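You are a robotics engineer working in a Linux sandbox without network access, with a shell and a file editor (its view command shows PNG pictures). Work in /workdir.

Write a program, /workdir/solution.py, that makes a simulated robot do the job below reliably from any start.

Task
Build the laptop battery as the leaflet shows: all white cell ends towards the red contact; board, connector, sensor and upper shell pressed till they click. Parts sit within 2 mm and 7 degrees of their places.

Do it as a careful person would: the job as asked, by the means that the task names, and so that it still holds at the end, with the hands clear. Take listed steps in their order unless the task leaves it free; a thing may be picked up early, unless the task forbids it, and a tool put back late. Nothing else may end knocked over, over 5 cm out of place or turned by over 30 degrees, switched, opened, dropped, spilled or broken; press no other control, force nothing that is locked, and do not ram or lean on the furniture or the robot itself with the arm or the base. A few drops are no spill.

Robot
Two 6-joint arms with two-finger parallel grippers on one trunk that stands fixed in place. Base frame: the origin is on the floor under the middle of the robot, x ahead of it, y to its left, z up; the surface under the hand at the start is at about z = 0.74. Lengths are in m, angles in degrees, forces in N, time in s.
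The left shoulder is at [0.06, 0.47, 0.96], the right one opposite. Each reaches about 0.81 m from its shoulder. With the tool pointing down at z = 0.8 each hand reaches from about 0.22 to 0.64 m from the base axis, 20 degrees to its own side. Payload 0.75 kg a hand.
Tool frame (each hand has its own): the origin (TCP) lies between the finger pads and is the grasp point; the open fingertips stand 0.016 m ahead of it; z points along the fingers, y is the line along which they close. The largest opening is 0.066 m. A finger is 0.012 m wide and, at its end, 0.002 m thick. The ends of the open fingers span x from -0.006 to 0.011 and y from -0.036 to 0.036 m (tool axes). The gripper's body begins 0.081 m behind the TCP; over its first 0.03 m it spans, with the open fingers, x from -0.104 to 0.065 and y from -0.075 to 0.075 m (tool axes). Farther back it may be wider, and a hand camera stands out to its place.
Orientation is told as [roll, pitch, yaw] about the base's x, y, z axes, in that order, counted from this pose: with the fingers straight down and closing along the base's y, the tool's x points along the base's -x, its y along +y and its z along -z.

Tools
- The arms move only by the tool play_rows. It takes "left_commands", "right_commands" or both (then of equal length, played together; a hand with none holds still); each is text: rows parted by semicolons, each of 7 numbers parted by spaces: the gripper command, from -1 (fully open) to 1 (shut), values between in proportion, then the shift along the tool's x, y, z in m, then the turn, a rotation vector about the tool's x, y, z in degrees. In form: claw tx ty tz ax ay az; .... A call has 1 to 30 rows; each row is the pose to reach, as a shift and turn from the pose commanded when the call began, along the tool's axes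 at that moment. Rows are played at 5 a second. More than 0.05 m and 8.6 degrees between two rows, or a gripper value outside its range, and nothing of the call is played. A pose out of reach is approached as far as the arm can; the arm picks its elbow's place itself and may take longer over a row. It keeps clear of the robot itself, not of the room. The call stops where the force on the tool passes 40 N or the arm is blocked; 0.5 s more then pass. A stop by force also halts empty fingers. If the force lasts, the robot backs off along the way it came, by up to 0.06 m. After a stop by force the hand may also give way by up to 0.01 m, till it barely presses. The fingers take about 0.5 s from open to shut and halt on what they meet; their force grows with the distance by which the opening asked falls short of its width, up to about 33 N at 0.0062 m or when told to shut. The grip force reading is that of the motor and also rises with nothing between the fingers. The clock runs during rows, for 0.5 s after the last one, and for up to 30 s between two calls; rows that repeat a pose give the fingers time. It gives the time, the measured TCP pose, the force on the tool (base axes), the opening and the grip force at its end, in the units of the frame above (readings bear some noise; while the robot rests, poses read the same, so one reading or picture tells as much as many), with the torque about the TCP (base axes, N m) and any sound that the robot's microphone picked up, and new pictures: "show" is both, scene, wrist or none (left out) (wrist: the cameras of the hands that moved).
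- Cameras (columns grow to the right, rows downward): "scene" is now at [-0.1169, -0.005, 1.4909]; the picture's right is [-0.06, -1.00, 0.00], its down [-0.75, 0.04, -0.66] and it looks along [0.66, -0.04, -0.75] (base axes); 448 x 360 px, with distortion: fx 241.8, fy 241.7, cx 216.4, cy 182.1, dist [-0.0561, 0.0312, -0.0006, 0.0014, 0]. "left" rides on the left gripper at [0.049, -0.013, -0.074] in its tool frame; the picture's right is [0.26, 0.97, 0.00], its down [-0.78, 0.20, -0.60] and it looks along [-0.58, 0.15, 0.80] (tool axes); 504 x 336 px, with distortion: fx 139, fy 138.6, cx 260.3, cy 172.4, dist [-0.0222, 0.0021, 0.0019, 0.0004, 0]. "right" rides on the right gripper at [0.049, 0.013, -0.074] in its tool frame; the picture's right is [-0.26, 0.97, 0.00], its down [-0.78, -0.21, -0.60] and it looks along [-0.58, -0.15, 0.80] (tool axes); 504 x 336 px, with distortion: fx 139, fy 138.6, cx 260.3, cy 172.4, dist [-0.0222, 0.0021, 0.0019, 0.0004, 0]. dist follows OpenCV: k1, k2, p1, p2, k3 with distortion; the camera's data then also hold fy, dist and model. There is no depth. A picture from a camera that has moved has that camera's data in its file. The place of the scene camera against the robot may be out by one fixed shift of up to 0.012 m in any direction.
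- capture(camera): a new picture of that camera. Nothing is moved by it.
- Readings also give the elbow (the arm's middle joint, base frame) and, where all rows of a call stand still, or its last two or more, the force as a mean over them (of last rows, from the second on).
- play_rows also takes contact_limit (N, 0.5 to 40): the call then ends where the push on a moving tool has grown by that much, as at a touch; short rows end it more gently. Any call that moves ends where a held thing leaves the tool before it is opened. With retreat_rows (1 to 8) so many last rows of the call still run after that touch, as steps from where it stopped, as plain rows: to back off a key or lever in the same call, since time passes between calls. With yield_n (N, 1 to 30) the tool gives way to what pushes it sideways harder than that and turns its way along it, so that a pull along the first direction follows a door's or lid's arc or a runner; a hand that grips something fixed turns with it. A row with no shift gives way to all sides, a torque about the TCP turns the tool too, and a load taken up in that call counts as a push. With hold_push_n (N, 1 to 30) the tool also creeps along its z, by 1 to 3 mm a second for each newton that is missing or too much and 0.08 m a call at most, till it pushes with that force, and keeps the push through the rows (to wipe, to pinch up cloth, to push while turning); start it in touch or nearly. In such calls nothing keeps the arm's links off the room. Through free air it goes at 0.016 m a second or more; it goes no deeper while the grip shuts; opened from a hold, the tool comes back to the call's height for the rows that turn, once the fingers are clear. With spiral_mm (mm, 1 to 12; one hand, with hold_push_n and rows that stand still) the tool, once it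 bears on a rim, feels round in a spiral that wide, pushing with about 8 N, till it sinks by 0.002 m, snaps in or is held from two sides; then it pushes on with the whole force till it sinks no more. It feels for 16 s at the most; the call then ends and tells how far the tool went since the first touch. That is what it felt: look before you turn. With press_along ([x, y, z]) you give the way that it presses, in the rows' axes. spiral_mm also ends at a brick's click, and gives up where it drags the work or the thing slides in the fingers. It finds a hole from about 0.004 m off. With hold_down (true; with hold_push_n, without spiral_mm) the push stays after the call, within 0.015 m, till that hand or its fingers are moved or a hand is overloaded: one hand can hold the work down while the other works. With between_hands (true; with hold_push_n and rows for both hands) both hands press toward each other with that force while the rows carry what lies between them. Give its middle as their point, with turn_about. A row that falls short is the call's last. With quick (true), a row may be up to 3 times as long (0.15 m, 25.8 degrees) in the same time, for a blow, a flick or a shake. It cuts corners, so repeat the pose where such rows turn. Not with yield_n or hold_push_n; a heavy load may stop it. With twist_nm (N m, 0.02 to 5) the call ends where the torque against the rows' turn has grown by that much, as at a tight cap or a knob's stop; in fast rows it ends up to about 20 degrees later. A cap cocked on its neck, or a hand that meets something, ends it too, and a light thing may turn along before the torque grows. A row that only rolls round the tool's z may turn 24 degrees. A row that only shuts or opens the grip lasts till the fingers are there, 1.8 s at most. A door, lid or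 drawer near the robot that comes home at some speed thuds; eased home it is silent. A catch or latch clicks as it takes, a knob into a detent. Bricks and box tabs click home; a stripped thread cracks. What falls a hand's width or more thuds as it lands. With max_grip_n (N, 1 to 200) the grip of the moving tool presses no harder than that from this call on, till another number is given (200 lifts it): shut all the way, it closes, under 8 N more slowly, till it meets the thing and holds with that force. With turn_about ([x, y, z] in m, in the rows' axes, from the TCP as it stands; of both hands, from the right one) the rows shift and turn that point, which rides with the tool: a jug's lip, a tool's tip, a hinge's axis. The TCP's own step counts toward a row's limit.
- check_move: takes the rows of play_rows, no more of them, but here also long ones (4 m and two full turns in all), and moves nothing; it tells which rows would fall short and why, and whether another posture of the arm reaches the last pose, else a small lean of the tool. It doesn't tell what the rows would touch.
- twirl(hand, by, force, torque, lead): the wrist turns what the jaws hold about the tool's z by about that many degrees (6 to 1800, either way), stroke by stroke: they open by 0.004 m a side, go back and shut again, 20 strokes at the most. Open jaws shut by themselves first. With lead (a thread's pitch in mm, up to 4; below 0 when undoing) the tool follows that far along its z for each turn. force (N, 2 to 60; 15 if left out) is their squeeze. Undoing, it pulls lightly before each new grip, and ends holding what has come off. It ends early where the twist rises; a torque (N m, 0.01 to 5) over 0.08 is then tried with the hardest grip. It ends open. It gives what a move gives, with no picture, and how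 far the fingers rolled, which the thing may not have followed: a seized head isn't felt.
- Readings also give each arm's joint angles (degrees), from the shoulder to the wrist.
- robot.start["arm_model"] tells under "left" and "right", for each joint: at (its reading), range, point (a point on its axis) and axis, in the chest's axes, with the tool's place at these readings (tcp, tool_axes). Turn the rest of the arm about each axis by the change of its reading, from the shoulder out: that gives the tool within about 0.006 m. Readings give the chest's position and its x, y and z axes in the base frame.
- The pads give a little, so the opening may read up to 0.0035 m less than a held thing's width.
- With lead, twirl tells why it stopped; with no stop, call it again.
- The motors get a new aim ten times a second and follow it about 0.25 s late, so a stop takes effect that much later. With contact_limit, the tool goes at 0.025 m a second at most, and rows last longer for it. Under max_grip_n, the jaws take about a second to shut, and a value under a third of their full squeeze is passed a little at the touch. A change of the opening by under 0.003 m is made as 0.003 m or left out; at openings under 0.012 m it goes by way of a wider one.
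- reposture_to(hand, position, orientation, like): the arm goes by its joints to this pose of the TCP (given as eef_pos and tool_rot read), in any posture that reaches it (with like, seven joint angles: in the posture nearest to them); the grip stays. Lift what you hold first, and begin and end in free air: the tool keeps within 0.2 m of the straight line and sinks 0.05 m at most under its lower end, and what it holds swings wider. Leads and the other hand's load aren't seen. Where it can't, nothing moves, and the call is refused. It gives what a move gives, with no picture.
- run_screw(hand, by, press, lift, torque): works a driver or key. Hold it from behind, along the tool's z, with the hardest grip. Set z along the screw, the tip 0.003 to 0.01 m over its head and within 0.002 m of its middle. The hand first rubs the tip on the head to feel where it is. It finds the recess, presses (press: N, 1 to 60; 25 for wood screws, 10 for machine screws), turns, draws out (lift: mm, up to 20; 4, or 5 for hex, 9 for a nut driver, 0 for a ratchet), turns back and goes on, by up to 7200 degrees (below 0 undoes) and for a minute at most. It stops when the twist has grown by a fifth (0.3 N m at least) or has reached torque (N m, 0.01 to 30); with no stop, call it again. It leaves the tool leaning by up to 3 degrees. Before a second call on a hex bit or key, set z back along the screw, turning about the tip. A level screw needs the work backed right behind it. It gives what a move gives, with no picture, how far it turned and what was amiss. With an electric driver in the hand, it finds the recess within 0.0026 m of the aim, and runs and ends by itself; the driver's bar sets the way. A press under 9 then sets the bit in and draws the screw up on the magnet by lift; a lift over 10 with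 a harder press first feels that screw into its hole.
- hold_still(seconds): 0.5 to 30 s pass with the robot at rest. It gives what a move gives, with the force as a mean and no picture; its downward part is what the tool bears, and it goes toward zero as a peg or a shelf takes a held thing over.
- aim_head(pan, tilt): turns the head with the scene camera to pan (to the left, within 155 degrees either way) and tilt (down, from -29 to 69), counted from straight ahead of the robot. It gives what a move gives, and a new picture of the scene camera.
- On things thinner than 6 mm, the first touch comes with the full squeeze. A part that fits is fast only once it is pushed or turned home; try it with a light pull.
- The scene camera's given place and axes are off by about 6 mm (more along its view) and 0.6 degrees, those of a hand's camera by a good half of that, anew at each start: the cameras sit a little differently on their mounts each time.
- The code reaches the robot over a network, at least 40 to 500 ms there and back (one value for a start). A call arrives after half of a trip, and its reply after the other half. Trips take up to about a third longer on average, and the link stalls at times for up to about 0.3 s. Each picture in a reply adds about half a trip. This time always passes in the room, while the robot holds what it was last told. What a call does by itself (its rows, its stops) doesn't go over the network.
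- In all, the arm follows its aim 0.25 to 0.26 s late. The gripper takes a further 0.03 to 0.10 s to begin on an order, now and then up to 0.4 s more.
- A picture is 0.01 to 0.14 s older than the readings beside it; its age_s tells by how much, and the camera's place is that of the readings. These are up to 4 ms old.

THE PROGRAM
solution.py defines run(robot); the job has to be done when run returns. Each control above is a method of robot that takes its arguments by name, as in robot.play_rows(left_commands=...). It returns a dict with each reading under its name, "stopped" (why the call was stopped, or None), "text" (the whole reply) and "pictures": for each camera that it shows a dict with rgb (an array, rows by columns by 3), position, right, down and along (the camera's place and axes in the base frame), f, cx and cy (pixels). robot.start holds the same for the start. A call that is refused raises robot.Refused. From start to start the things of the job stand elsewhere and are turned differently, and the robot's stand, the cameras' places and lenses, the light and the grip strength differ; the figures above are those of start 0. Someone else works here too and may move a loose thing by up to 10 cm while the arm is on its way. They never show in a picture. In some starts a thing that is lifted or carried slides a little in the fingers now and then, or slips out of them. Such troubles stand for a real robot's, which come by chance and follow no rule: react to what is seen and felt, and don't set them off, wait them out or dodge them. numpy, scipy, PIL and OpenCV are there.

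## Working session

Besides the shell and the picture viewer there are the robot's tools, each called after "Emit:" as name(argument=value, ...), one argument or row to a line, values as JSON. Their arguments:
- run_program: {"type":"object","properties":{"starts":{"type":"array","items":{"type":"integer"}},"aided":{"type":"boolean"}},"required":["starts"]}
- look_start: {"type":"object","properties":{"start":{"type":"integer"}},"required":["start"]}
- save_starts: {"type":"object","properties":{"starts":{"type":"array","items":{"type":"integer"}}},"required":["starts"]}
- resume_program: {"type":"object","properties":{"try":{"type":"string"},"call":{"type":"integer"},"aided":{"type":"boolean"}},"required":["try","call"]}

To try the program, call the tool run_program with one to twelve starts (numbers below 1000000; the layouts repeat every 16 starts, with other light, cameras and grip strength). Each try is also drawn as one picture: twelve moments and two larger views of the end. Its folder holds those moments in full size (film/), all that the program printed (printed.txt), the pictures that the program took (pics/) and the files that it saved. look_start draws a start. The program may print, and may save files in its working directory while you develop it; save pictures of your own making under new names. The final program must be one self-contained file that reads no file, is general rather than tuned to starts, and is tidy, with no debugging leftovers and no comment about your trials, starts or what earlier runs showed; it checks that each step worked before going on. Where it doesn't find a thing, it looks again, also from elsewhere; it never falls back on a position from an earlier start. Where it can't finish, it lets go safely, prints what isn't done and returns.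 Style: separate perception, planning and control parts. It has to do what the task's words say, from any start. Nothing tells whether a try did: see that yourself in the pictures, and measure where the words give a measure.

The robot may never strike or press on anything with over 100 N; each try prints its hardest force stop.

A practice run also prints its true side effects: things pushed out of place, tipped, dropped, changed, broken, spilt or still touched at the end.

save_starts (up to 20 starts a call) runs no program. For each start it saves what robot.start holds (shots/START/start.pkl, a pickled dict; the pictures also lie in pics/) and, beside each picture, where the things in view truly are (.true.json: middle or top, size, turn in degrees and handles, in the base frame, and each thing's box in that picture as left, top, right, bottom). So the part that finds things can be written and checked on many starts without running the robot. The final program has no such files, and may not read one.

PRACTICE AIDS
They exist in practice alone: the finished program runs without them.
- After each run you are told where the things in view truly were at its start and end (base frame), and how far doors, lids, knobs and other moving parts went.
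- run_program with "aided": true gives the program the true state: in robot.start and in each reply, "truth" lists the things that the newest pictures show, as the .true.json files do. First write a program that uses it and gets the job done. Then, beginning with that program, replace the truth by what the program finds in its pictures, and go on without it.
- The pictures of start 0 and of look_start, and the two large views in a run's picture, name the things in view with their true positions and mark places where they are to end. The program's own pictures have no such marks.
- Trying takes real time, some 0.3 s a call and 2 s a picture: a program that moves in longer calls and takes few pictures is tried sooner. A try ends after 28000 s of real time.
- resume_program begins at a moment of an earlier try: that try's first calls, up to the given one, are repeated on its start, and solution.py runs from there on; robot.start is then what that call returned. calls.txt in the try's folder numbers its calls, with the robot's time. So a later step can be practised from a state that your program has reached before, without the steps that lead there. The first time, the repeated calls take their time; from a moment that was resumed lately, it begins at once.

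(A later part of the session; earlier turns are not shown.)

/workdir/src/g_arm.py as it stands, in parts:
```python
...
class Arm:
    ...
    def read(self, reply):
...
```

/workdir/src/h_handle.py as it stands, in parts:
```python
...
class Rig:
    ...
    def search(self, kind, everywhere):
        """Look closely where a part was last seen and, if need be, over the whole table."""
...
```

View /workdir/v/a.png

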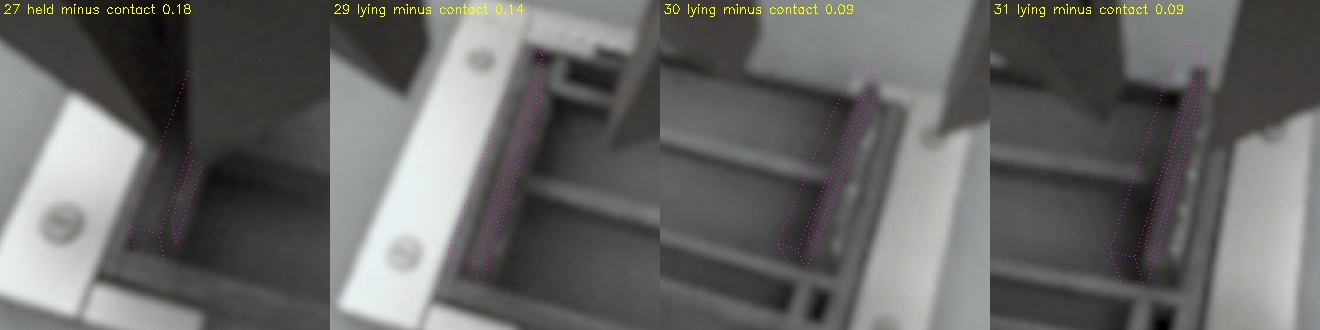

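```bash
cd /workdir; cat > dev/revs.py <<'E'
import sys,re,glob
for run in sorted(glob.glob('runs/01[2-9]*')+glob.glob('runs/0[2-9]*')):
    if len(sys.argv)>1 and not any(run.split('/')[1].startswith(a) for a in sys.argv[1:]): continue
    try: L=open(run+'/log.txt').read().split('\n')
    except Exception: continue
    for i,l in enumerate(L):
        if ' review ' in l:
            fit=[x for x in L[max(0,i-4):i] if 'fit' in x and 'lying' in x]
            tr=[x for x in L[max(0,i-3):i] if 'truth lying' in x]
            dn=[x for x in L[max(0,i-25):i] if '] down' in x or '] level' in x]
            m=re.search(r'agr (\S+).*share (\S+)',fit[-1]) if fit else None
            t=re.search(r'err (\[.*?\])',tr[-1]) if tr else None
            d=re.search(r'toe (\S+) heel (\S+)',dn[-1]) if dn else None
            print(run[5:],l.split('review')[1].strip(),'| agr,share',m and m.groups(),'| err',t and t.group(1),'| dn',d and d.groups())
E
python3 dev/revs.py 014 015 016 | cut -c1-200
```

```text
014_start34 minus contact [-0.2 -0.2 0.9 -0.3 -0.2 0.9] False True | agr,share ('0.03', '0.26') | err [0.6 -0.2 1.0] | dn ('0.4', '0.9')
014_start34 bridge contact [-0.2 -0.2 0.7 -0.2 -0.2 0.7] False True | agr,share ('0.59', '0.15') | err [-0.4 -0.2 0.8] | dn ('1.9', '2.2')
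014_start34 bridge contact [0.4 0.1 1.2 0.4 0.1 1.2] False True | agr,share ('0.59', '0.34') | err [0.3 -0.6 1.2] | dn ('1.0', '1.1')
014_start34 plus contact [0.4 -0.1 0.8 0.5 -0.1 0.8] False True | agr,share ('0.28', '0.58') | err [-0.5 0.5 0.9] | dn ('0.4', '0.7')
014_start34 control board [-0.5 -4.0 4.0 -0.5 -4.0 4.0] False True | agr,share ('0.20', '0.15') | err [1.0 3.9 -4.0] | dn ('0.4', '1.6')
014_start34 control board [-0.5 -4.0 4.0 -0.5 -4.0 4.0] False True | agr,share ('0.23', '0.20') | err [0.6 4.0 -4.3] | dn ('1.4', '1.6')
014_start34 control board [-0.5 -1.0 5.0 -0.5 -1.0 5.0] False True | agr,share ('0.20', '0.06') | err [0.8 1.0 -4.8] | dn ('0.6', '1.4')
014_start35 minus contact [0.7 0.1 2.0 0.9 0.1 2.0] False True | agr,share ('0.05', '0.23') | err [0.3 0.8 2.0] | dn ('-0.1', '-0.7')
014_start35 bridge contact [-0.4 -0.0 1.3 -0.3 -0.0 1.3] False True | agr,share ('0.57', '0.19') | err [-0.6 0.7 1.4] | dn ('1.4', '1.4')
014_start35 bridge contact [-0.1 0.2 1.1 0.0 0.2 1.1] False True | agr,share ('0.58', '0.07') | err [0.2 -0.1 1.2] | dn ('1.3', '1.1')
014_start35 plus contact [-0.4 0.0 1.0 -0.1 -0.0 1.0] False True | agr,share ('0.33', '0.43') | err [0.4 -0.2 1.0] | dn ('-0.1', '-0.5')
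014_start35 connector [0.3 -0.4 0.7 0.4 -0.4 0.8] True True | agr,share ('0.31', '0.22') | err [0.9 -0.4 0.8] | dn ('1.4', '1.2')
014_start36 minus contact [0.0 -0.6 -0.0 0.0 -0.6 -0.0] False True | agr,share ('0.16', '0.03') | err [-0.9 1.9 3.7] | dn ('1.7', '1.6')
014_start36 bridge contact [0.1 0.1 1.0 0.2 0.1 1.0] False True | agr,share ('0.54', '0.07') | err [-0.7 0.2 1.0] | dn ('1.9', '1.9')
014_start36 plus contact [3.6 0.0 -0.1 3.4 0.0 -0.1] False True | agr,share ('0.42', '0.55') | err [-0.6 2.5 -3.1] | dn ('2.8', '3.0')
014_start36 plus contact [0.3 -0.2 0.7 0.2 -0.2 0.7] False True | agr,share ('0.22', '0.39') | err [0.6 -0.7 0.7] | dn ('-0.4', '-0.8')
014_start37 minus contact [0.2 0.0 1.4 0.2 0.0 1.4] False True | agr,share ('0.01', '0.26') | err [-0.6 0.2 1.4] | dn ('-0.2', '0.0')
014_start37 bridge contact [0.4 -0.0 1.2 0.6 -0.0 1.2] False True | agr,share ('0.59', '0.16') | err [0.4 0.5 1.3] | dn ('0.6', '0.7')
014_start37 bridge contact [-0.0 -0.3 0.6 0.2 -0.3 0.6] False True | agr,share ('0.54', '0.13') | err [-0.3 0.1 0.7] | dn ('0.9', '1.0')
014_start37 plus contact [0.1 -0.2 0.7 0.1 -0.2 0.7] False True | agr,share ('0.24', '0.44') | err [0.6 -0.9 0.8] | dn ('-0.4', '-0.8')
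014_start37 control board [-0.5 1.0 2.0 -0.5 1.0 2.0] False True | agr,share ('0.23', '-0.01') | err [-0.3 -1.1 -2.0] | dn ('-2.0', '-0.2')
014_start37 control board [-0.5 0.0 -0.0 -0.5 0.0 -0.0] True True | agr,share ('0.26', '0.07') | err [0.5 0.9 -0.1] | dn None
014_start37 connector [0.5 0.0 1.4 0.5 0.0 1.4] True True | agr,share ('0.29', '0.25') | err [1.0 -0.0 0.5] | dn ('-0.2', '-0.6')
014_start38 minus contact [0.0 0.3 1.5 0.1 0.3 1.5] False True | agr,share ('0.05', '0.35') | err [0.1 0.0 1.6] | dn ('-0.1', '-0.1')
014_start38 bridge contact [-0.2 0.3 0.6 -0.1 0.3 0.6] False True | agr,share ('0.57', '0.19') | err [0.1 -0.1 0.7] | dn ('-0.5', '-0.7')
014_start38 bridge contact [0.4 -0.2 0.8 0.4 -0.2 0.8] False True | agr,share ('0.55', '0.22') | err [0.6 0.4 0.8] | dn ('0.6', '0.4')
014_start38 plus contact [-0.3 0.1 0.9 -0.0 0.1 0.9] False True | agr,share ('0.20', '0.32') | err [0.3 -1.2 0.9] | dn ('0.9', '0.8')
014_start39 minus contact [0.3 0.1 1.3 0.4 0.1 1.3] False True | agr,share ('-0.03', '0.24') | err [-0.7 -0.7 1.3] | dn ('0.4', '0.2')
014_start39 bridge contact [0.4 -0.3 0.6 0.6 -0.3 0.6] False True | agr,share ('0.53', '0.11') | err [0.7 0.5 0.7] | dn ('-0.4', '-0.7')
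014_start40 minus contact [-0.0 0.1 0.9 -0.3 0.1 0.9] False True | agr,share ('-0.15', '0.27') | err [0.3 -0.1 0.9] | dn ('0.4', '0.4')
014_start40 bridge contact [0.1 -0.3 1.1 0.3 -0.3 1.1] False True | agr,share ('0.55', '0.02') | err [0.7 -0.8 1.1] | dn ('0.6', '0.3')
014_start40 bridge contact [0.2 -0.2 0.9 0.3 -0.2 0.9] False True | agr,share ('0.55', '0.10') | err [-0.4 -0.8 1.0] | dn ('1.2', '1.3')
014_start40 plus contact [-0.1 0.2 0.9 -0.2 0.2 0.9] False True | agr,share ('0.24', '0.44') | err [-0.8 -1.2 1.0] | dn ('0.4', '0.5')
014_start40 control board [0.5 0.0 -0.0 0.5 0.0 -0.0] True True | agr,share ('0.24', '0.05') | err [-1.0 0.0 0.6] | dn ('-0.3', '0.4')
014_start41 minus contact [-0.2 -0.0 1.2 0.0 -0.0 1.2] False True | agr,share ('-0.11', '0.25') | err [0.4 0.9 1.2] | dn ('0.5', '0.6')
014_start41 bridge contact [0.1 -0.4 1.1 0.0 -0.4 1.1] False True | agr,share ('0.58', '0.12') | err [-0.2 -0.9 1.2] | dn ('0.6', '0.4')
014_start41 bridge contact [0.1 -0.2 0.6 -0.1 -0.2 0.6] False True | agr,share ('0.55', '0.07') | err [-0.4 -0.0 0.6] | dn ('1.1', '1.4')
014_start41 plus contact [-0.3 0.2 0.9 -0.3 0.2 0.9] False True | agr,share ('0.23', '0.38') | err [0.2 -0.3 1.0] | dn ('-0.2', '0.0')
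014_start41 control board [-0.5 0.0 -0.0 -0.5 0.0 -0.0] True True | agr,share ('0.18', '0.09') | err [0.8 0.1 0.7] | dn ('0.8', '1.1')
014_start41 connector [0.3 0.3 0.6 0.4 0.3 0.4] False True | agr,share ('0.39', '0.49') | err [-0.1 0.2 0.5] | dn ('-1.3', '-1.2')
014_start41 connector [-0.5 -0.3 1.3 -0.5 -0.3 1.3] False True | agr,share ('0.29', '0.49') | err [0.0 -0.4 1.3] | dn None
014_start41 connector [-0.6 -0.2 0.9 -0.7 -0.2 0.8] False True | agr,share ('0.29', '0.49') | err [-0.2 -0.3 0.9] | dn None
014_start41 connector [-0.6 -0.2 0.5 -0.7 -0.2 0.4] False True | agr,share ('0.28', '0.44') | err [-0.1 -0.2 0.5] | dn None
014_start41 connector [0.1 0.4 0.7 0.2 0.4 0.5] False True | agr,share ('0.37', '0.42') | err [-0.4 0.3 0.6] | dn ('0.8', '0.8')
014_start41 connector [-0.4 0.3 0.7 -0.4 0.3 0.6] False True | agr,share ('0.38', '0.54') | err [0.1 1.2 0.7] | dn ('1.7', '1.8')
014_start42 minus contact [0.2 0.3 1.7 0.2 0.3 1.7] False True | agr,share ('0.05', '0.35') | err [0.1 0.2 1.7] | dn ('0.9', '0.4')
014_start42 bridge contact [0.1 -0.2 0.9 0.6 -0.2 0.9] False True | agr,share ('0.53', '0.21') | err [-0.4 0.4 1.0] | dn ('1.9', '2.3')
014_start42 bridge contact [0.0 -0.3 1.2 0.0 -0.3 1.2] False True | agr,share ('0.53', '0.06') | err [0.7 0.0 1.2] | dn ('0.6', '0.2')
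014_start42 plus contact [-0.6 0.1 0.7 -0.3 0.1 0.7] False True | agr,share ('0.39', '0.37') | err [0.3 -0.4 0.8] | dn ('0.3', '-0.2')
014_start42 control board [0.1 -0.1 0.8 0.6 -0.1 0.8] True True | agr,share ('0.21', '0.33') | err [0.9 -0.1 0.9] | dn ('1.5', '2.2')
014_start43 minus contact [0.4 0.0 1.4 0.4 0.0 1.4] False True | agr,share ('-0.01', '0.25') | err [0.4 0.4 1.5] | dn ('-0.7', '-0.5')
014_start43 bridge contact [0.4 -0.1 1.4 0.8 -0.1 1.4] False True | agr,share ('0.54', '0.16') | err [0.5 0.6 1.4] | dn ('0.9', '0.7')
014_start43 bridge contact [0.4 -0.2 1.1 0.5 -0.2 1.1] False True | agr,share ('0.54', '0.16') | err [-0.4 0.4 1.2] | dn ('1.3', '1.3')
014_start44 minus contact [1.7 -0.1 3.5 2.1 -0.1 3.5] False True | agr,share ('0.13', '0.30') | err [-0.5 1.9 3.6] | dn ('2.1', '1.7')
014_start44 minus contact [2.3 -0.1 2.0 2.4 -0.1 2.0] False True | agr,share ('0.17', '0.28') | err [0.5 2.3 2.1] | dn ('2.1', '1.7')
014_start44 bridge contact [-0.2 0.0 0.9 -0.2 0.0 0.9] False True | agr,share ('0.55', '-0.05') | err [0.4 -0.2 1.0] | dn ('1.6', '1.3')
014_start44 bridge contact [0.1 0.0 1.1 0.2 0.0 1.1] False True | agr,share ('0.56', '0.26') | err [0.4 -0.9 1.2] | dn ('0.8', '0.9')
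014_start44 plus contact [-0.0 0.3 0.6 -0.2 0.3 0.6] False True | agr,share ('0.27', '0.43') | err [0.1 -0.1 0.7] | dn ('-0.0', '0.1')
014_start44 control board [0.5 0.0 -0.0 0.5 0.0 -0.0] True True | agr,share ('0.25', '0.06') | err [-1.1 0.3 0.2] | dn ('-0.3', '0.4')
014_start45 minus contact [-0.2 0.1 0.8 -0.4 0.1 0.8] False True | agr,share ('-0.18', '0.26') | err [0.3 -0.3 0.8] | dn ('-0.3', '0.0')
014_start45 bridge contact [-0.2 0.1 1.1 0.1 0.1 1.1] False True | agr,share ('0.56', '0.12') | err [0.3 -1.1 1.2] | dn ('1.0', '0.9')
014_start45 bridge contact [-0.2 -0.1 1.1 0.1 -0.1 1.1] False True | agr,share ('0.55', '0.11') | err [0.5 -1.0 1.2] | dn ('0.8', '0.8')
014_start45 plus contact [-0.1 0.2 0.8 -0.1 0.2 0.8] False True | agr,share ('0.26', '0.54') | err [-0.8 -0.1 0.9] | dn ('0.2', '-0.2')
014_start45 control board [0.5 0.0 -0.0 0.5 0.0 -0.0] True True | agr,share ('0.21', '-0.00') | err [-1.1 0.0 0.6] | dn ('-0.9', '-0.4')
016_start48 minus contact [2.2 -0.2 4.5 2.5 -0.2 4.4] False True | agr,share ('0.14', '0.27') | err [0.6 2.3 4.5] | dn ('-0.5', '-0.5')
016_start48 minus contact [-0.5 -0.2 0.7 -0.2 -0.2 0.6] False True | agr,share ('0.11', '0.42') | err [0.6 0.6 2.7] | dn ('-1.4', '-1.7')
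016_start50 minus contact [1.4 -0.2 2.7 1.3 -0.2 2.7] False True | agr,share ('0.11', '0.20') | err [0.6 1.3 2.8] | dn ('1.2', '1.2')
016_start50 bridge contact [0.2 -0.3 0.6 0.1 -0.3 0.7] False True | agr,share ('0.50', '0.12') | err [-0.3 -0.8 0.7] | dn ('1.1', '1.1')
016_start50 bridge contact [0.1 0.1 1.2 -0.0 0.1 1.1] False True | agr,share ('0.50', '0.31') | err [-0.7 0.1 1.2] | dn ('0.9', '1.1')
016_start50 plus contact [0.3 0.0 0.9 0.3 0.0 0.8] False True | agr,share ('0.20', '0.55') | err [-0.6 0.3 0.9] | dn ('0.0', '-0.4')
016_start50 control board [0.1 -0.0 1.1 -0.1 -0.0 1.2] True True | agr,share ('0.27', '0.34') | err [-0.5 -0.0 1.2] | dn ('0.5', '0.5')
016_start50 connector [0.4 -0.0 0.9 0.5 -0.0 0.9] True True | agr,share ('0.42', '0.58') | err [0.9 -0.1 1.0] | dn ('1.8', '1.8')
016_start50 heat sensor [-0.2 -0.2 0.7 -0.2 -0.2 0.7] True True | agr,share ('0.35', '0.51') | err [0.3 -0.3 0.8] | dn ('0.9', '1.0')
016_start50 battery cell [0.1 0.2 0.8 0.7 0.2 -0.8] False True | agr,share ('0.31', '0.63') | err [-0.3 1.2 0.0] | dn ('7.1', '6.7')
016_start50 battery cell [0.2 -0.4 -3.3 -0.3 -0.6 0.4] False True | agr,share ('0.27', '0.84') | err [-0.7 0.5 -1.4] | dn ('8.2', '8.2')
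016_start50 battery cell [1.6 1.1 -3.1 -0.2 1.0 -0.0] False True | agr,share ('0.37', '0.79') | err [0.1 0.0 -1.5] | dn ('8.2', '8.2')
016_start50 battery cell [1.5 1.4 -2.3 -0.4 1.3 0.5] False True | agr,share ('0.39', '0.77') | err [-0.1 0.4 -0.8] | dn ('8.2', '8.2')
016_start50 battery cell [-1.0 1.0 1.5 -0.1 1.0 -0.6] False True | agr,share ('0.33', '0.58') | err [-0.2 -0.0 0.5] | dn ('8.2', '8.1')
016_start50 battery cell [0.1 1.2 0.2 0.9 1.2 -2.2] False True | agr,share ('0.30', '0.72') | err [-0.0 1.2 -1.0] | dn ('7.6', '7.1')
016_start50 battery cell [0.1 1.2 1.9 0.5 1.1 0.3] False True | agr,share ('0.32', '0.68') | err [-0.3 0.2 1.1] | dn ('8.3', '8.3')
016_start50 upper battery shell [0.1 -0.0 -0.2 0.0 -0.0 -1.4] True True | agr,share ('0.51', '0.79') | err [0.1 -0.0 -0.3] | dn None
016_start54 minus contact [1.2 0.1 2.6 1.4 0.1 2.4] False True | agr,share ('0.05', '0.23') | err [-0.7 1.3 2.5] | dn ('-0.8', '-1.1')
016_start54 bridge contact [-0.0 0.1 1.3 -0.0 0.1 1.3] False True | agr,share ('0.50', '0.09') | err [-0.7 -0.0 1.3] | dn ('1.0', '1.2')
016_start54 bridge contact [0.0 -0.2 0.9 0.0 -0.2 0.9] False True | agr,share ('0.45', '0.05') | err [0.6 1.0 1.0] | dn ('0.7', '0.5')
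016_start54 plus contact [-0.2 -0.2 0.4 -0.2 -0.2 0.4] False True | agr,share ('0.24', '0.34') | err [-0.4 -0.2 0.4] | dn ('0.1', '-0.5')
016_start54 control board [0.1 -0.1 0.4 -0.0 -0.1 1.2] True True | agr,share ('0.31', '0.41') | err [-0.5 -0.1 0.8] | dn ('0.2', '0.3')
016_start54 connector [0.3 -0.4 -0.1 0.3 -0.4 0.2] True True | agr,share ('0.30', '0.18') | err [-0.2 0.5 0.1] | dn ('-1.5', '-1.5')
016_start54 heat sensor [-0.2 0.1 0.6 -0.2 0.1 0.6] True True | agr,share ('0.38', '0.48') | err [0.3 0.0 -1.4] | dn ('-1.1', '-1.0')
016_start54 battery cell [1.0 0.4 -0.4 0.1 0.4 0.5] False True | agr,share ('0.30', '0.73') | err [0.9 0.4 0.1] | dn ('7.4', '7.6')
016_start54 battery cell [0.2 0.8 2.1 -0.3 0.7 -1.1] False True | agr,share ('0.31', '0.60') | err [0.3 -0.3 0.5] | dn ('7.9', '7.9')
016_start54 battery cell [0.5 0.2 1.3 0.9 0.2 0.4] False True | agr,share ('0.27', '0.48') | err [1.1 0.2 0.9] | dn ('8.1', '8.0')
016_start54 battery cell [1.2 -0.2 -2.8 1.1 -0.2 -0.5] False True | agr,share ('0.28', '0.83') | err [1.6 -0.2 -1.6] | dn ('8.3', '8.0')
016_start54 battery cell [0.2 -0.3 -1.6 0.0 -0.3 -0.9] False True | agr,share ('0.25', '0.78') | err [0.6 -0.3 -1.2] | dn ('9.5', '8.9')
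016_start54 battery cell [0.7 -0.0 0.0 0.4 -0.0 1.3] False True | agr,share ('0.18', '0.77') | err [-0.0 1.0 0.7] | dn ('4.6', '4.9')
016_start54 upper battery shell [0.6 1.3 0.3 0.4 1.3 -1.0] True True | agr,share ('0.64', '0.00') | err [0.5 1.3 0.1] | dn None
016_start57 minus contact [-0.2 -0.1 0.8 0.1 -0.1 0.8] False True | agr,share ('-0.09', '0.30') | err [0.5 -0.1 0.9] | dn ('0.4', '0.2')
016_start57 bridge contact [-0.3 0.0 1.5 -0.1 0.0 1.5] False True | agr,share ('0.52', '0.16') | err [0.4 -0.2 1.5] | dn ('2.2', '1.7')
016_start57 bridge contact [-0.3 -0.3 0.7 -0.1 -0.3 0.8] False True | agr,share ('0.51', '0.14') | err [-0.3 -0.2 0.8] | dn ('0.9', '0.9')
016_start57 plus contact [-0.1 0.1 1.0 0.1 0.1 0.9] False True | agr,share ('0.21', '0.50') | err [0.3 0.0 1.0] | dn ('0.1', '0.4')
016_start57 control board [-0.0 0.0 1.1 0.0 0.0 0.9] False True | agr,share ('0.23', '0.20') | err [0.5 -1.0 -0.9] | dn ('-0.1', '0.1')
016_start57 control board [-0.2 0.2 0.9 -0.3 0.2 0.5] True True | agr,share ('0.25', '0.19') | err [0.2 0.2 0.7] | dn ('-0.1', '0.1')
016_start57 connector [0.3 0.4 0.9 0.1 0.4 0.8] True True | agr,share ('0.38', '0.60') | err [0.7 0.3 -0.1] | dn ('2.5', '2.6')
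016_start57 heat sensor [-0.1 -0.1 1.1 -0.1 -0.1 1.2] True True | agr,share ('0.30', '0.61') | err [0.4 -0.2 1.2] | dn ('0.9', '0.9')
016_start57 battery cell [0.2 0.2 1.6 -0.3 0.1 -0.9] False True | agr,share ('0.32', '0.61') | err [-0.7 0.1 0.4] | dn ('8.0', '8.0')
016_start57 battery cell [-0.3 0.7 1.9 0.1 0.6 -0.3] False True | agr,share ('0.32', '0.58') | err [0.2 0.7 0.8] | dn ('6.8', '6.5')
016_start57 battery cell [-0.2 0.9 1.8 -0.0 0.8 -0.7] False True | agr,share ('0.34', '0.60') | err [0.2 -0.1 0.6] | dn ('10.1', '9.7')
016_start57 battery cell [-0.2 0.4 -0.0 0.1 0.4 -1.4] False True | agr,share ('0.35', '0.64') | err [0.4 0.4 -0.7] | dn ('6.6', '6.5')
016_start57 battery cell [0.3 -0.0 0.1 -0.1 -0.0 -0.5] False True | agr,share ('0.30', '0.69') | err [0.5 -0.0 -0.2] | dn ('6.8', '6.4')
016_start57 battery cell [0.6 0.7 2.5 1.2 0.7 0.7] False True | agr,share ('0.26', '0.70') | err [0.4 -0.3 1.6] | dn ('8.1', '7.9')
016_start57 upper battery shell [-0.2 0.2 -1.7 -0.0 0.2 -1.3] True True | agr,share ('0.53', '0.87') | err [0.9 0.2 -1.0] | dn None
```

```bash
cd /workdir; python3 dev/sl.py 016_start50 7,8,9,10,11,12,13 1500; python3 dev/sl.py 016_start57 5,11 2500
```

```text
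##### 016_start50 
 STEP7@736 
  [305] plan 1.3 R @0.5 g16.8/18.0 
  [311] plan 1.4 R | d(5.0 b0.5 a-1.9) s(8.6 b-1.5) h(12.5) LV(7.1 6.7) REV(0.1 0.2 0.8 0.7 0.2 -0.8) False True 
 STEP8@780 
  [325] plan 1.1 R @0.7 g16.8/18.0 
  [333] plan 0.6 R | d(9.7 b3.7 a0.8) s(8.8 b-2.1) h(12.7) LV(8.2 8.2) REV(0.2 -0.4 -3.3 -0.3 -0.6 0.4) False True p6 p8 REV(1.6 1.1 -3.1 -0.2 1.0 -0.0) False True p6 p8 REV(1.5 1.4 -2.3 -0.4 1.3 0.5) False True 
 STEP9@862 
  [362] plan 2.1 R @0.8 g16.8/18.0 
  [373] plan 1.4 R | d(9.7 b2.1 a0.1) s(9.2 b-1.5) h(12.9) LV(8.2 8.1) REV(-1.0 1.0 1.5 -0.1 1.0 -0.6) False True 
 STEP10@912 
  [385] plan 1.3 L @-0.1 g16.8/18.0 
  [393] plan 0.8 L | d(11.2 b2.0 a1.1) s(9.8 b-3.3) h(12.6) LV(7.6 7.1) REV(0.1 1.2 0.2 0.9 1.2 -2.2) False True 
 STEP11@961 
  [407] plan 5.3 R 
  [409] plan 4.9 R @-0.7 g0.0/18.0 T:the fingers..battery cell 
  [419] plan 6.1 R 
  [420] plan 8.1 RL~ T:the battery..be picked up 
  [422] plan 10.6 LR~ @-2.7 g16.8/18.0 
  [434] plan 3.2 LR~ @0.0 g16.8/18.0 
  [445] plan 0.7 R | d(8.9 b3.7 a-1.7) s(8.0 b-1.5) h(12.2) LV(8.3 8.3) REV(0.1 1.2 1.9 0.5 1.1 0.3) False True 
 STEP12@1084 found(0.75,663,-54,749) (-0.24,790,14,7 
  [468] plan inf  T:the battery..out of reach found(0.49,660,-54,749) (0.05,765,9,749 
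  [485] plan inf  T:the battery..out of reach found(0.33,660,-54,749) (-0.25,673,-68, 
  [503] plan inf  T:the battery..out of reach found(0.17,660,-52,749) (-0.2,671,-68,7 
  [519] plan inf  T:the battery..out of reach GAVE UP battery cell 
 STEP13@
##### 016_start57 
 STEP5@552 
  [236] plan 3.3 LR~ T:the connect.. it was seen found(0.8,338,-10,743) (-0.06,348,-8,75 
  [250] plan 3.5 LR~ @-2.2 g32.9/34.0 
  [261] plan 2.9 LR~ @-0.8 g5.6/6.0 
  [275] plan 0.6 R | d(7.6 b3.3 a1.0) | d(7.2 b3.4 a-0.4) | d(6.7 b2.6 a0.4) | d(5.6 b2.9 a-1.7) | d(1.8 b2.2 a0.7) s(4.0 b0.6) h(8.2) s(4.4 b-3.9) h(7.2) s(4.0 b-6.3) | d(3.0 b3.0 a0.7) s(2.7 b2.3) s(2.8 b2.2) s(3.7 b2.3) h(6.5) | d(4.3 b2.2 a1.4) s(4.5 b-5.5) | d(3.1 b3.0 a0.3) s(3.2 b2.6) s(4.2 b1.9) s(4.0 b1.8) h(7.4) | d(3.1 b2.9 a0.7) s(4.6 b1.6) s(4.6 b1.5) s(4.6 b1.4) h(7.4) | d(6.1 b4.0 a-0.7) T:the connect..ind its slot 
  [352] plan 2.0 R | d(0.8 b3.1 a0.0) s(1.8 b-0.3) h(6.5) s(2.8 b-0.6) h(6.2) LV(4.4 4.1) DN(3.6 3.9) DN(2.9 3.2) DN(2.5 2.7) DN(2.5 2.6) p6 p8 *snap* p10 REV(0.3 0.4 0.9 0.1 0.4 0.8) True True 
 STEP11@1172 
  [530] plan 5.2 LR~ 
  [532] plan 3.9 L 
  [533] plan 4.5 L @-3.9 T:the fingers..battery cell 
  [545] plan 5.4 LR~ T:the battery..be picked up 
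  [547] plan 11.3 LR~ @-0.4 g17.0/18.0 
  [558] plan 3.0 LR~ @-0.8 g16.6/18.0 
  [573] plan 0.6 R | d(8.8 b2.7 a-0.1) s(10.9 b-1.7) h(11.4) LV(6.8 6.4) REV(0.3 -0.0 0.1 -0.1 -0.0 -0.5) False True
```

```bash
cd /workdir; cat src/f_plan.py
```

```text
# ======================================================================================
# Planning: grasps, room for the hand, and ways through the air
# ======================================================================================

FINGER_POINTS = np.array([(x, y, z) for z in (16, 13, 10, 6, 1, -6, -16, -32, -55)
                          for x in np.linspace(max(-2.1 - 0.37 * (16 - z), -25.6), 7.8 + 0.22 * (16 - z), 3)
                          for y in (0.1 + 0.102 * (16 - z), 1.5 + 0.44 * (16 - max(z, -38)))])
BODY = Shape().box((-104, 68), (-75, 75), (-125, -79), BLACK).box((-45, 45), (-45, 45), (-240, -111), BLACK)
BODY_POINTS = np.array([(x, y, -79) for x in np.linspace(-104, 68, 8) for y in np.linspace(-75, 75, 7)]
                       + [(x, y, -125) for x in (-104, -18, 68) for y in (-75, 0, 75)]
                       + [(x, y, z) for x in (-45, 45) for y in (-45, 45) for z in (-170, -240)])


def finger_cloud(openings):
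    """The points of both fingers, for each opening."""
    one = FINGER_POINTS + np.multiply.outer(np.asarray(openings, float) / 2, Y)[..., None, :]
    return np.concatenate([one, one * [1, -1, 1]], -2)


def hand_cloud(opening):
    return np.r_[finger_cloud(opening), BODY_POINTS]


def clearance(points, solids):
    """The least distance of each set of points from (shape, pose) solids, up to 30 mm."""
    flat = points.reshape(-1, 3)
    least = np.full(len(flat), 30.0)
    for shape, T in solids:
        corners = apply(T, np.concatenate(shape.corners))
        near = np.flatnonzero(flat[:, 2] < corners[:, 2].max() + 30)
        near = near[((flat[near] > corners.min(0) - 30) & (flat[near] < corners.max(0) + 30)).all(1)]
        if len(near):
            least[near] = np.minimum(least[near], shape.clearance(apply(inv(T), flat[near])))
    return least.reshape(points.shape[:-1]).min(-1)


def pointing(tip, yaw=0.0, lean=0.0, towards=0.0):
    """The tool pose with the fingertips at a place, pointing down and, by lean, towards a heading."""
    return shift(tip) @ turn(Z, towards) @ turn(Y, -lean) @ turn(Z, yaw - towards) @ DOWN @ inv(TIP)


def drawn_back(tool, way):
    return tool @ shift(0, 0, -way)


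def spread_for(width):
    """The opening with which fingers come to a part of that width."""
    return np.minimum(np.where(width < 10, width + 12, width + 9.5), OPEN)


def loosened(kind, width):
    """The opening with which fingers leave a part."""
    return np.minimum(width + (4 if kind is CELL else 9), OPEN)


def hands_apart(tool, width, tools, widths):
    """How much room a hand leaves each of some others on one part, while either is open."""
    room = np.full(len(tools), np.inf)
    for opening, openings in (width, spread_for(widths)), (spread_for(width), widths):
        theirs, mine = inv(tool) @ tools, inv(tools) @ tool
        bodies = np.minimum(BODY.clearance(apply(theirs, BODY_POINTS)), BODY.clearance(apply(mine, BODY_POINTS)))
        room = np.minimum(room, bodies.min(1) / 3 - 3)
        for points, gap in ((apply(theirs, finger_cloud(openings)), opening),
                            (apply(mine, finger_cloud(opening)), openings[:, None])):
            room = np.minimum(room, BODY.clearance(points).min(1) - 6)
            points[..., 1] = np.abs(points[..., 1]) - gap / 2
            room = np.minimum(room, FINGERS[1].clearance(points).min(1))
    return room


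class Grasp(collections.namedtuple("Grasp", "arm tool width in_air", defaults=[False])):
    """An arm's hold on a part: the tool's pose in the part's frame, the width in the fingers,
    and whether the part is taken from the other hand or from the table."""


class Grasps:
    """All ways to hold a kind of part, with a cost for being off the middle or aslant."""

    def __init__(self, kind):
        half, found = kind.half, []
        for close, entry, side in itertools.product(range(3), range(3), (-1, 1)):
            if close == entry or half[close] > 29 or (kind in (CELL, LID) and (close, entry, side) != (0, 2, 1)):
                continue
            along = 3 - close - entry
            last = half[along] - 5
            offsets = np.linspace(-last, last, 2 * int(last / 12) + 3)
            if kind is BOARD and close == 0:
                offsets = CHIPS if entry == 2 else ()
            across, normal = np.eye(3)[close], side * np.eye(3)[entry]
            for lean, offset, flip in itertools.product(range(-40, 41, 10), offsets, (-1, 1)):
                corner = 5 * abs(np.sin(np.radians(lean)))
                depth = min({CELL: 12.0, LID: 9.0}.get(kind, 7.0), 2 * half[entry] - corner)
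                ahead = apply(turn(across, lean), -normal)
                tip = normal * (half[entry] - depth) + offset * np.eye(3)[along]
                axes = np.c_[np.cross(flip * across, ahead), flip * across, ahead]
                cost = (lean / (35 if half[entry] > 4 else 25)) ** 2 + 2 * (offset / (half[along] + 15)) ** 2
                found.append((pose(axes, tip) @ inv(TIP), 2 * half[close], cost))
        self.tools, self.widths, self.costs = map(np.array, zip(*found))
        self.spun = kind.alike[:, None] @ self.tools
        self.sides = kind.alike if kind is CELL else [UPRIGHT, FACE_UP, FACE_DOWN, *(turn(X, a) for a in (90, 180, 270))]

    def side_for(self, tool):
        """How a part comes to lie when it is set down by a hand that holds it so."""
        return min(self.sides, key=lambda side: (side @ tool)[2, 2])

    def passing(self, tool, width):
        """For each grasp: the cost of taking the part over with it from a hand that holds it so,
        and the tool pose for that."""
        spun = self.spun[::1 + len(self.spun) // 20]
        apart = np.degrees(np.arccos((spun[..., :3, 2] @ tool[:3, 2]).clip(-1, 1)))
        able = (apart > 65) & (apart < 135) & (np.linalg.norm((spun @ TIP - tool @ TIP)[..., :3, 3], axis=-1) > 5)
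        room = np.zeros(able.shape)
        room[able] = hands_apart(tool, width, spun[able], np.broadcast_to(self.widths, able.shape)[able])
        room /= np.where(np.abs(spun[..., :3, 1] @ tool[:3, 1]) > 0.8, 4, 1)
        cost = np.where(room > 1, 2 / room.clip(1, 6) + ((apart - 95) / 50) ** 2, np.inf)
        return cost.min(0), spun[cost.argmin(0), np.arange(len(self.tools))]

    def cost_like(self, tool):
        return self.costs[np.linalg.norm((self.spun - tool)[..., :3, :] / (1, 1, 1, 30), axis=(2, 3)).min(0).argmin()]

    @functools.lru_cache(maxsize=None)
    def passing_from(self, index):
        return self.passing(self.tools[index], self.widths[index])


GRASPS = {kind: Grasps(kind) for kind in KINDS}


class Entry:
    """The way of a part into its seat with one end, the toe, ahead of the other, the heel."""

    State = collections.namedtuple("State", "toe heel back across")

    def __init__(self, kind, seat, end):
        self.kind, self.seat, self.end = kind, seat, end
        self.toe, self.heel = (shift(0, side * kind.half[1], -kind.half[2]) for side in (end, -end))
        self.rise = 2 * kind.half[1] * np.sin(np.radians(kind.tilt))
        self.ahead, self.aside = end * seat[:3, 1], seat[:3, 0]
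        self.last = 8.0 if kind is CELL else 0.0

    def pose(self, height, tilt=0.0, back=0.0, across=0.0, yaw=0.0):
        """The part with its toe that far over, behind and beside its place, and a share of the tilt."""
        tilted = about(self.toe, [0, 0, 0, -self.end * tilt * self.kind.tilt, 0, 0])
        return self.seat @ shift(across, -self.end * back, height) @ tilted @ turn(Z, yaw)

    def state(self, T):
        toe, heel = ((inv(self.seat @ point) @ T @ point)[:3, 3] for point in (self.toe, self.heel))
        return self.State(toe[2], heel[2], -self.end * toe[1], toe[0])


class Planner:
    """Plans within what the bench knows."""

    REGRASP, FEW = 2.0, 14

    def __init__(self, bench, arms):
        self.bench, self.arms, self.tried = bench, arms, []

    def other(self, arm):
        return self.arms[1] if arm is self.arms[0] else self.arms[0]

    @staticmethod
    def closeness(tools, poses, way):
        """For a stack of tool poses: from 0 for each that is far from some poses to 1 for each that is the same."""
        return sum(np.exp(-np.linalg.norm((tools - T)[..., :3, :] / (0.6, 0.6, 0.6, way), axis=(-2, -1))) for T in poses)

    def stand_cost(self, arm, tools, openings, but=None, spare=1.0):
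        """What it costs to have the tool at a stack of poses; infinite where it cannot be.
        Plans for later keep something to spare, so that a closer look does not upset them."""
        cost, able = np.full(tools.shape[:-2], np.inf), tools[..., 2, 2] < -0.6 - 0.06 * spare
        margin = np.zeros(able.shape)
        margin[able] = np.minimum(arm.calibration.margin(tools[able]),
                                  arm.calibration.margin(drawn_back(tools[able], 35)) + 1)
        able &= margin > 2.5 * spare
        if able.any():
            solids, chosen = self.bench.solids(but), tools[able]
            tips, body = apply(chosen, finger_cloud(np.broadcast_to(openings, able.shape)[able])), apply(chosen, BODY_POINTS)
            beside = clearance(tips, solids)
            over = np.minimum(clearance(body, solids), body[..., 2].min(1) - TABLE_Z)
            depth = self.bench.clutter.depth(body) if self.bench.clutter else 0
            cost[able] = np.where((tips[..., 2].min(1) > TABLE_Z - 5 + 2 * spare) & (beside > spare - 0.8) & (over > 6 * spare),
                                  2 / (1 + beside.clip(0)) ** 2 + 8 / over.clip(3) + 4 / margin[able].clip(2)
                                  + 3 * (1 + chosen[:, 2, 2]) + 0.1 * depth + 10 * self.closeness(chosen, arm.mishaps, 60),
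                                  np.inf)
        return cost

    def pick_costs(self, arm, part, but=None):
        """For each symmetry and grasp; a grasp like one that has been tried in vain costs more."""
        grasps = GRASPS[part.kind]
        tools = part.lying @ grasps.spun
        return (self.stand_cost(arm, tools, spread_for(grasps.widths), but or part) + grasps.costs
                + 2 * self.closeness(tools, self.tried, 20))

    def place_costs(self, arm, part, place, tools, widths, spare=1.0):
        """For each end that may lead, each symmetry and each of the tool poses."""
        kind, costs = part.kind, []
        tools = np.where((widths < 2 * kind.half[0] + 1)[:, None, None], kind.alike[:, None] @ tools, np.eye(4))
        entries = [Entry(kind, self.bench.seat(place), end) for end in (1, -1)]
        home = self.stand_cost(arm, entries[0].pose(entries[0].last) @ tools, loosened(kind, widths), part, spare)
        for entry in entries:
            costs.append(np.full(home.shape, np.inf))
            able = np.isfinite(home)
            leading = entry.pose(max(kind.mouth - entry.rise, 0), 1, 1.5) @ tools[able]
            costs[-1][able] = 0.6 * home[able] + 3 * self.closeness(leading, self.tried, 20) + 0.4 * self.stand_cost(
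                arm, leading, np.broadcast_to(widths, able.shape)[able], part, spare)
        return np.array(costs)

    def entry(self, part, place):
        """The cost, the symmetry and the way for putting a part in as it is held; or None."""
        costs = self.place_costs(part.holder, part, place, inv(part.in_hand)[None], np.array([part.width]), 0.0)[..., 0]
        end, spin = np.unravel_index(costs.argmin(), costs.shape)
        if np.isfinite(costs.min()):
            return costs.min(), inv(part.kind.alike[spin]), Entry(part.kind, self.bench.seat(place), (1, -1)[end])

    def holds(self, part, place):
        """The least cost of bringing a part to its place, and the series of grasps for that: it may change
        hands twice, of which the first time by way of the table. If it is held, that grasp is the first."""
        grasps, plans, starts = GRASPS[part.kind], [(np.inf, None)], []
        ends = {arm: self.place_costs(arm, part, place, grasps.tools, grasps.widths).min((0, 1)) + 2 * grasps.costs
                for arm in self.arms}
        if part.holder:
            held, direct = Grasp(part.holder, inv(part.in_hand), part.width), self.entry(part, place)
            starts.append((0.0, held, UPRIGHT, lambda: grasps.passing(held.tool, held.width)))
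            plans += [(direct[0] + 2 * grasps.cost_like(held.tool), [held])] if direct else []
        for arm in () if part.holder else self.arms:
            costs = self.pick_costs(arm, part)
            spins, costs = part.kind.alike[costs.argmin(0)], costs.min(0)
            for k in {*self.cheapest(costs), *self.cheapest(costs + ends[arm])[:1]}:
                grasp = Grasp(arm, spins[k] @ grasps.tools[k], grasps.widths[k])
                starts.append((costs[k], grasp, spins[k], functools.partial(grasps.passing_from, k)))
                plans.append((costs[k] + ends[arm][k], [grasp]))
        best, fee = min(plans, key=lambda plan: plan[0]), self.REGRASP + 0.5 * part.regrasps
        starts.sort(key=lambda start: start[0])
        for cost, *start in starts:
            best = self.by_hand_over(part, ends, best, fee, cost + fee + 5 * (part.kind is LID), *start)
        for cost, grasp, *_ in starts[:4]:
            best = self.by_stopover(part, ends, best, fee, cost + fee + grasps.cost_like(grasp.tool), grasp)
        return best

    def by_hand_over(self, part, ends, best, fee, start, grasp, spin, passing):
        """The best plan so far, or a better one in which the other hand takes over from that grasp."""
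        grasps, giver, taker = GRASPS[part.kind], grasp.arm, self.other(grasp.arm)
        if start + min(ends[taker].min(), fee + ends[giver].min()) >= best[0]:
            return best
        onward, tools = passing()
        options = [(start + (onward + ends[taker])[k], k, None) for k in self.cheapest(onward + ends[taker])[:3]]
        for last in self.cheapest(ends[giver]) if part.kind not in (CELL, LID) else ():
            rest = start + fee + ends[giver][last]
            if rest < best[0]:
                via = onward + grasps.costs + grasps.passing_from(last)[0]
                options += [(rest + via[k], k, last) for k in self.cheapest(via)[:2]]
        for cost, k, last in sorted(options, key=lambda option: option[0]):
            series = [grasp, Grasp(taker, spin @ tools[k], grasps.widths[k], True)]
            series += [] if last is None else [Grasp(giver, spin @ grasps.tools[last], grasps.widths[last], True)]
            if cost < best[0] and all(self.meeting(*pair) is not None for pair in zip(series, series[1:])):
                return cost, series
        return best

    def by_stopover(self, part, ends, best, fee, start, grasp):
        """The best plan so far, or a better one in which the part is set down from that grasp."""
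        grasps, options = GRASPS[part.kind], []
        above = np.where((part.kind is CELL) | ((grasps.side_for(grasp.tool) @ grasps.tools)[:, 2, 2] < -0.7), 0, np.inf)
        for arm in self.arms:
            options += [(ends[arm][k], [Grasp(arm, grasps.tools[k], grasps.widths[k])])
                        for k in self.cheapest(ends[arm] + above)[:2]]
            for last in self.cheapest(np.where(above, ends[arm], np.inf))[:4] if start + fee + 1 < best[0] else ():
                via = fee + ends[arm][last] + grasps.costs + grasps.passing_from(last)[0] + above
                options += [(via[k], [Grasp(self.other(arm), grasps.tools[k], grasps.widths[k]),
                                      Grasp(arm, grasps.tools[last], grasps.widths[last], True)])
                            for k in self.cheapest(via)[:1]]
        for cost, series in sorted(options, key=lambda option: option[0]):
            if start + cost + 1 < best[0] and (len(series) == 1 or self.meeting(*series) is not None):
                cost += start + self.stopover(part, grasp, series[0])[0]
                best = min(best, (cost, [grasp, *series]), key=lambda plan: plan[0])
        return best

    def cheapest(self, costs):
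        order = np.argsort(costs)[:self.FEW]
        return order[np.isfinite(costs[order])].tolist()

    def trial_poses(self):
        chance, poses = np.random.default_rng(0), np.tile(np.eye(4), (20000, 1, 1))
        poses[:, :3, :3] = Rotation.random(len(poses), chance).as_matrix()
        poses[:, :3, 3] = chance.uniform((330, -50, 830), (420, 50, 980), (len(poses), 3))
        return poses

    def meeting(self, giving, taking):
        """A pose in the air for a part, at which both hands can hold it; or None."""
        poses = self.trial_poses
        for grasp in giving, taking:
            ahead = poses[:, :3, :3] @ grasp.tool[:3, 2]
            poses = poses[(ahead[:, 2] < -0.2) & (ahead[:, 1] * grasp.arm.sign < -0.3)]
        cost = 0.008 * poses[:, 2, 3]
        for grasp in giving, taking:
            tools, calibration = poses @ grasp.tool, grasp.arm.calibration
            margin = np.minimum(calibration.margin(tools), calibration.margin(drawn_back(tools, 60)))
            body = apply(tools, BODY_POINTS[[0, 6, 49, 55, 56, 58, 62, 64]]).min(1)
            able = (margin > 6) & (body[:, 2] > TABLE_Z + 50) & (body[:, 0] > 180)
            cost += np.where(able, 10 / margin.clip(1) + (1 + tools[:, 2, 2]) ** 2 + np.abs(tools[:, 0, 2] - 0.2), np.inf)
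        return poses[cost.argmin()] if np.isfinite(cost).any() else None

    def room_for(self, part, poses):
        """How much bare table there is round a part at each of some poses."""
        points = apply(poses, part.kind.cloud)
        return np.minimum(self.bench.clutter.at(self.bench.clutter.room, points).min(1),
                          clearance(points, self.bench.solids(part)))

    def stopover(self, part, giving, taking=None):
        """The cost and the pose of a place on the table where a hand can set a part down, and
        where it can be taken again with a given grasp."""
        kind, chance, side = part.kind, np.random.default_rng(0), GRASPS[part.kind].side_for(giving.tool)
        poses = np.tile(np.eye(4), (8000, 1, 1))
        poses[:, :3, :3] = Chain.spin(2, chance.uniform(-180, 180, len(poses)))
        poses[:, :2, 3] = chance.uniform((270, -300), (640, 300), (len(poses), 2))
        poses[:, 2, 3] = TABLE_Z + (kind.half[2] if kind is CELL else np.abs(side[2, :3]) @ kind.half)
        holds = [giving._replace(tool=side @ giving.tool)]
        holds += [taking if kind is CELL else taking._replace(tool=side @ taking.tool)] if taking else []
        for arm, tool, *_ in holds:
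            poses = poses[arm.calibration.margin(poses @ tool) > 4]
        room = self.room_for(part, poses @ side) if len(poses) else np.zeros(0)
        poses, room = poses[room > 8][:300], room[room > 8][:300]
        cost = 12 / room + sum(self.stand_cost(arm, poses @ tool, spread_for(width), part) for arm, tool, width, _ in holds)
        return (cost.min(), poses[cost.argmin()] @ side) if np.isfinite(cost).any() else (np.inf, None)

    def touch(self, part, points, yaws=range(0, 360, 30)):
        """The cost, the arm and the tool pose for bringing shut fingers to the first of some points on a part,
        and on to the others."""
        tools = np.array([pointing(points[0], yaw, lean, towards) for yaw in yaws
                          for lean, towards in [(0, 0), *itertools.product(range(8, 49, 8), range(-90, 91, 15))]])
        costs = np.array([np.mean([self.stand_cost(arm, shift(point - points[0]) @ tools, 0.0, part, 0.5)
                                   for point in points], 0) for arm in self.arms])
        arm, k = np.unravel_index(costs.argmin(), costs.shape)
        return costs.min(), self.arms[arm], tools[k]

    def pull(self, part):
        """The arm, the tool pose behind a part, the way to draw it nearer and where it will then lie; or None."""
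        T, best = part.lying, (np.inf, None)
        for side in (shift(T[:3, 3]) @ turn(Z, heading(T[:3, 1]) + 90 * quarter) for quarter in range(4)):
            half = np.abs(apply(inv(side) @ T, np.concatenate(part.kind.shape.corners))).max(0)
            levers = np.linspace(8 - half[1], half[1] - 8, 5) if half[1] > 40 else [0.0]
            for lever, gap in itertools.product(levers if side[0, 0] > 0.4 else (), (16, 12, 8)):
                tip = apply(side, (half[0] + gap - 7 * (part.kind is CELL), lever, max(half[2] - 2, 3 - half[2])))
                touch, arm, tool = self.touch(part, [tip, tip - 50 * side[:3, 0]])
                for length in (30, 55, 80) if touch - gap / 4 < best[0] else ():
                    spread = 0.64 * (half[0] ** 2 + half[1] ** 2)
                    share = length / (lever ** 2 + spread)
                    moved = Part(part.kind, about(side, [-share * spread, 0, 0, 0, 0, np.degrees(share * lever)]) @ T)
                    pick = min(self.pick_costs(other, moved, part).min() for other in self.arms)
                    cost = (touch - gap / 4 + min(pick, 14 - length / 40) + length / 60
                            + 0.3 * max(10 - self.room_for(part, moved.lying[None])[0], 0))
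                    if cost < best[0]:
                        best = cost, (arm, tool, -(length + gap / 2) * side[:3, 0], moved.lying)
        return best[1]

    def sights(self, arm, seed):
        """Five poses from which a hand sees much of the lower shell, in postures as unlike as may be."""
        chance, shell = np.random.default_rng(seed), self.bench.shell
        tools = np.array([pointing(shell[:3, 3] + (x, arm.sign * y, z), *angles) for x, y, z, *angles in
                          chance.uniform((-90, 0, 55, -180, 0, -180), (30, 170, 90, 180, 30, 180), (2000, 6))])
        tools = tools[np.isfinite(self.stand_cost(arm, tools, OPEN))]
        seen = apply(inv(tools) @ shell, [(x, y, 10) for x in (-25, 25) for y in np.linspace(-110, 110, 12)])
        seen = ((abs(seen[..., 0] - 57) < 53) & (abs(seen[..., 1]) < 130)).sum(1)
        tools = tools[seen >= np.percentile(seen, 70)]
        q = arm.calibration.posture(tools) * [2, 2, 1, 2, 2, 0.6]
        chosen = [abs(q[:, 3:] - [0, 140, 0]).sum(1).argmin()]
        for _ in range(4):
            chosen.append(np.linalg.norm(q[:, None] - q[chosen], axis=2).min(1).argmax())
        return tools[sorted(chosen, key=lambda k: q[k, 5])]

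    def closer_sights(self, arm, spot):
        """Up to three poses, low and well apart, from which a hand sees the table round a spot."""
        chance, spot, chosen = np.random.default_rng(len(self.bench.decoys)), np.r_[spot[:2], TABLE_Z], []
        tools = np.array([pointing(spot + offset, *angles) for offset, angles in zip(
            chance.uniform((-110, -110, 70), (70, 110, 120), (1000, 3)), chance.uniform((-180, 0, -180), (180, 30, 180), (1000, 3)))])
        aim = apply(inv(tools), spot[None])[:, 0]
        cost = (self.stand_cost(arm, tools, OPEN) + np.hypot(aim[:, 0] - 55, aim[:, 1]) / 20
                + self.bench.clutter.depth(apply(tools, hand_cloud(OPEN))) + abs(arm.calibration.posture(tools)[:, 5]) / 90)
        while len(chosen) < 3 and cost.min() < 9:
            chosen.append(tools[cost.argmin()])
            cost[np.linalg.norm(tools[:, :2, 3] - chosen[-1][:2, 3], axis=1) < 70] = np.inf
        return chosen

    def route(self, arm, goal):
        """Joint postures from where the arm is to a pose, on the lowest way that clears everything."""
        ends = arm.q, arm.calibration.posture(goal)
        held = [part for part in self.bench.parts if part.holder is arm]
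        cloud = np.concatenate([hand_cloud(arm.opening)] + [apply(part.in_hand, part.kind.cloud) for part in held])
        other, best = self.other(arm), None
        for height in (0, 70, 110, 160, 220) if self.bench.clutter else (100,):
            vias = [ends[0], *(self.raised(arm, q, height) for q in ends), ends[1]]
            path = np.concatenate([self.joint_steps(arm, a, b) for a, b in zip(vias, vias[1:]) if a is not b])
            if not self.bench.clutter:
                return path
            points = apply(arm.calibration.tool(np.r_[[ends[0]], path]), cloud)
            room = np.min([clearance(points, self.bench.solids() + other.solids()), points[..., 2].min(1) - TABLE_Z,
                           30 - self.bench.clutter.depth(points)], 0)
            tips = points[:, 0]
            way = [np.linalg.norm(tips - tips[k], axis=1) for k in (0, -1)]
            wanted = np.min([np.full(len(room), 28), room[0] - 3 + 0.2 * way[0], room[-1] - 3 + 0.2 * way[1]], 0)
            lack = (wanted - room).max()
            if lack <= 0:
                return path
            if best is None or lack < best[0] - 1:
                best = lack, path
        return best[1]

    @staticmethod
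    def raised(arm, q, height):
        """The posture with the fingertips at least that high over the table."""
        tool = arm.calibration.tool(q)
        lift = TABLE_Z + height - (tool @ TIP)[2, 3]
        if lift <= 0:
            return q
        inward = unit((arm.chain.shoulder - tool[:3, 3]) * (1, 1, 0))
        tools = np.array([shift(lift * Z + way * inward) @ tool for way in range(0, 100, 5)])
        return arm.calibration.posture(tools[arm.calibration.margin(tools).clip(max=4).argmax()]).clip(Chain.LOW, Chain.HIGH)

    @staticmethod
    def joint_steps(arm, a, b):
        sweep = arm.chain.forward(a + np.linspace(0, 1, 13)[:, None] * (b - a))
        length, angle = np.sum([distance(A, B) for A, B in zip(sweep, sweep[1:])], 0)
        count = int(max(length / 36, angle / 7.5)) + 1
        return a + np.linspace(0, 1, count + 1)[1:, None] * (b - a)
```

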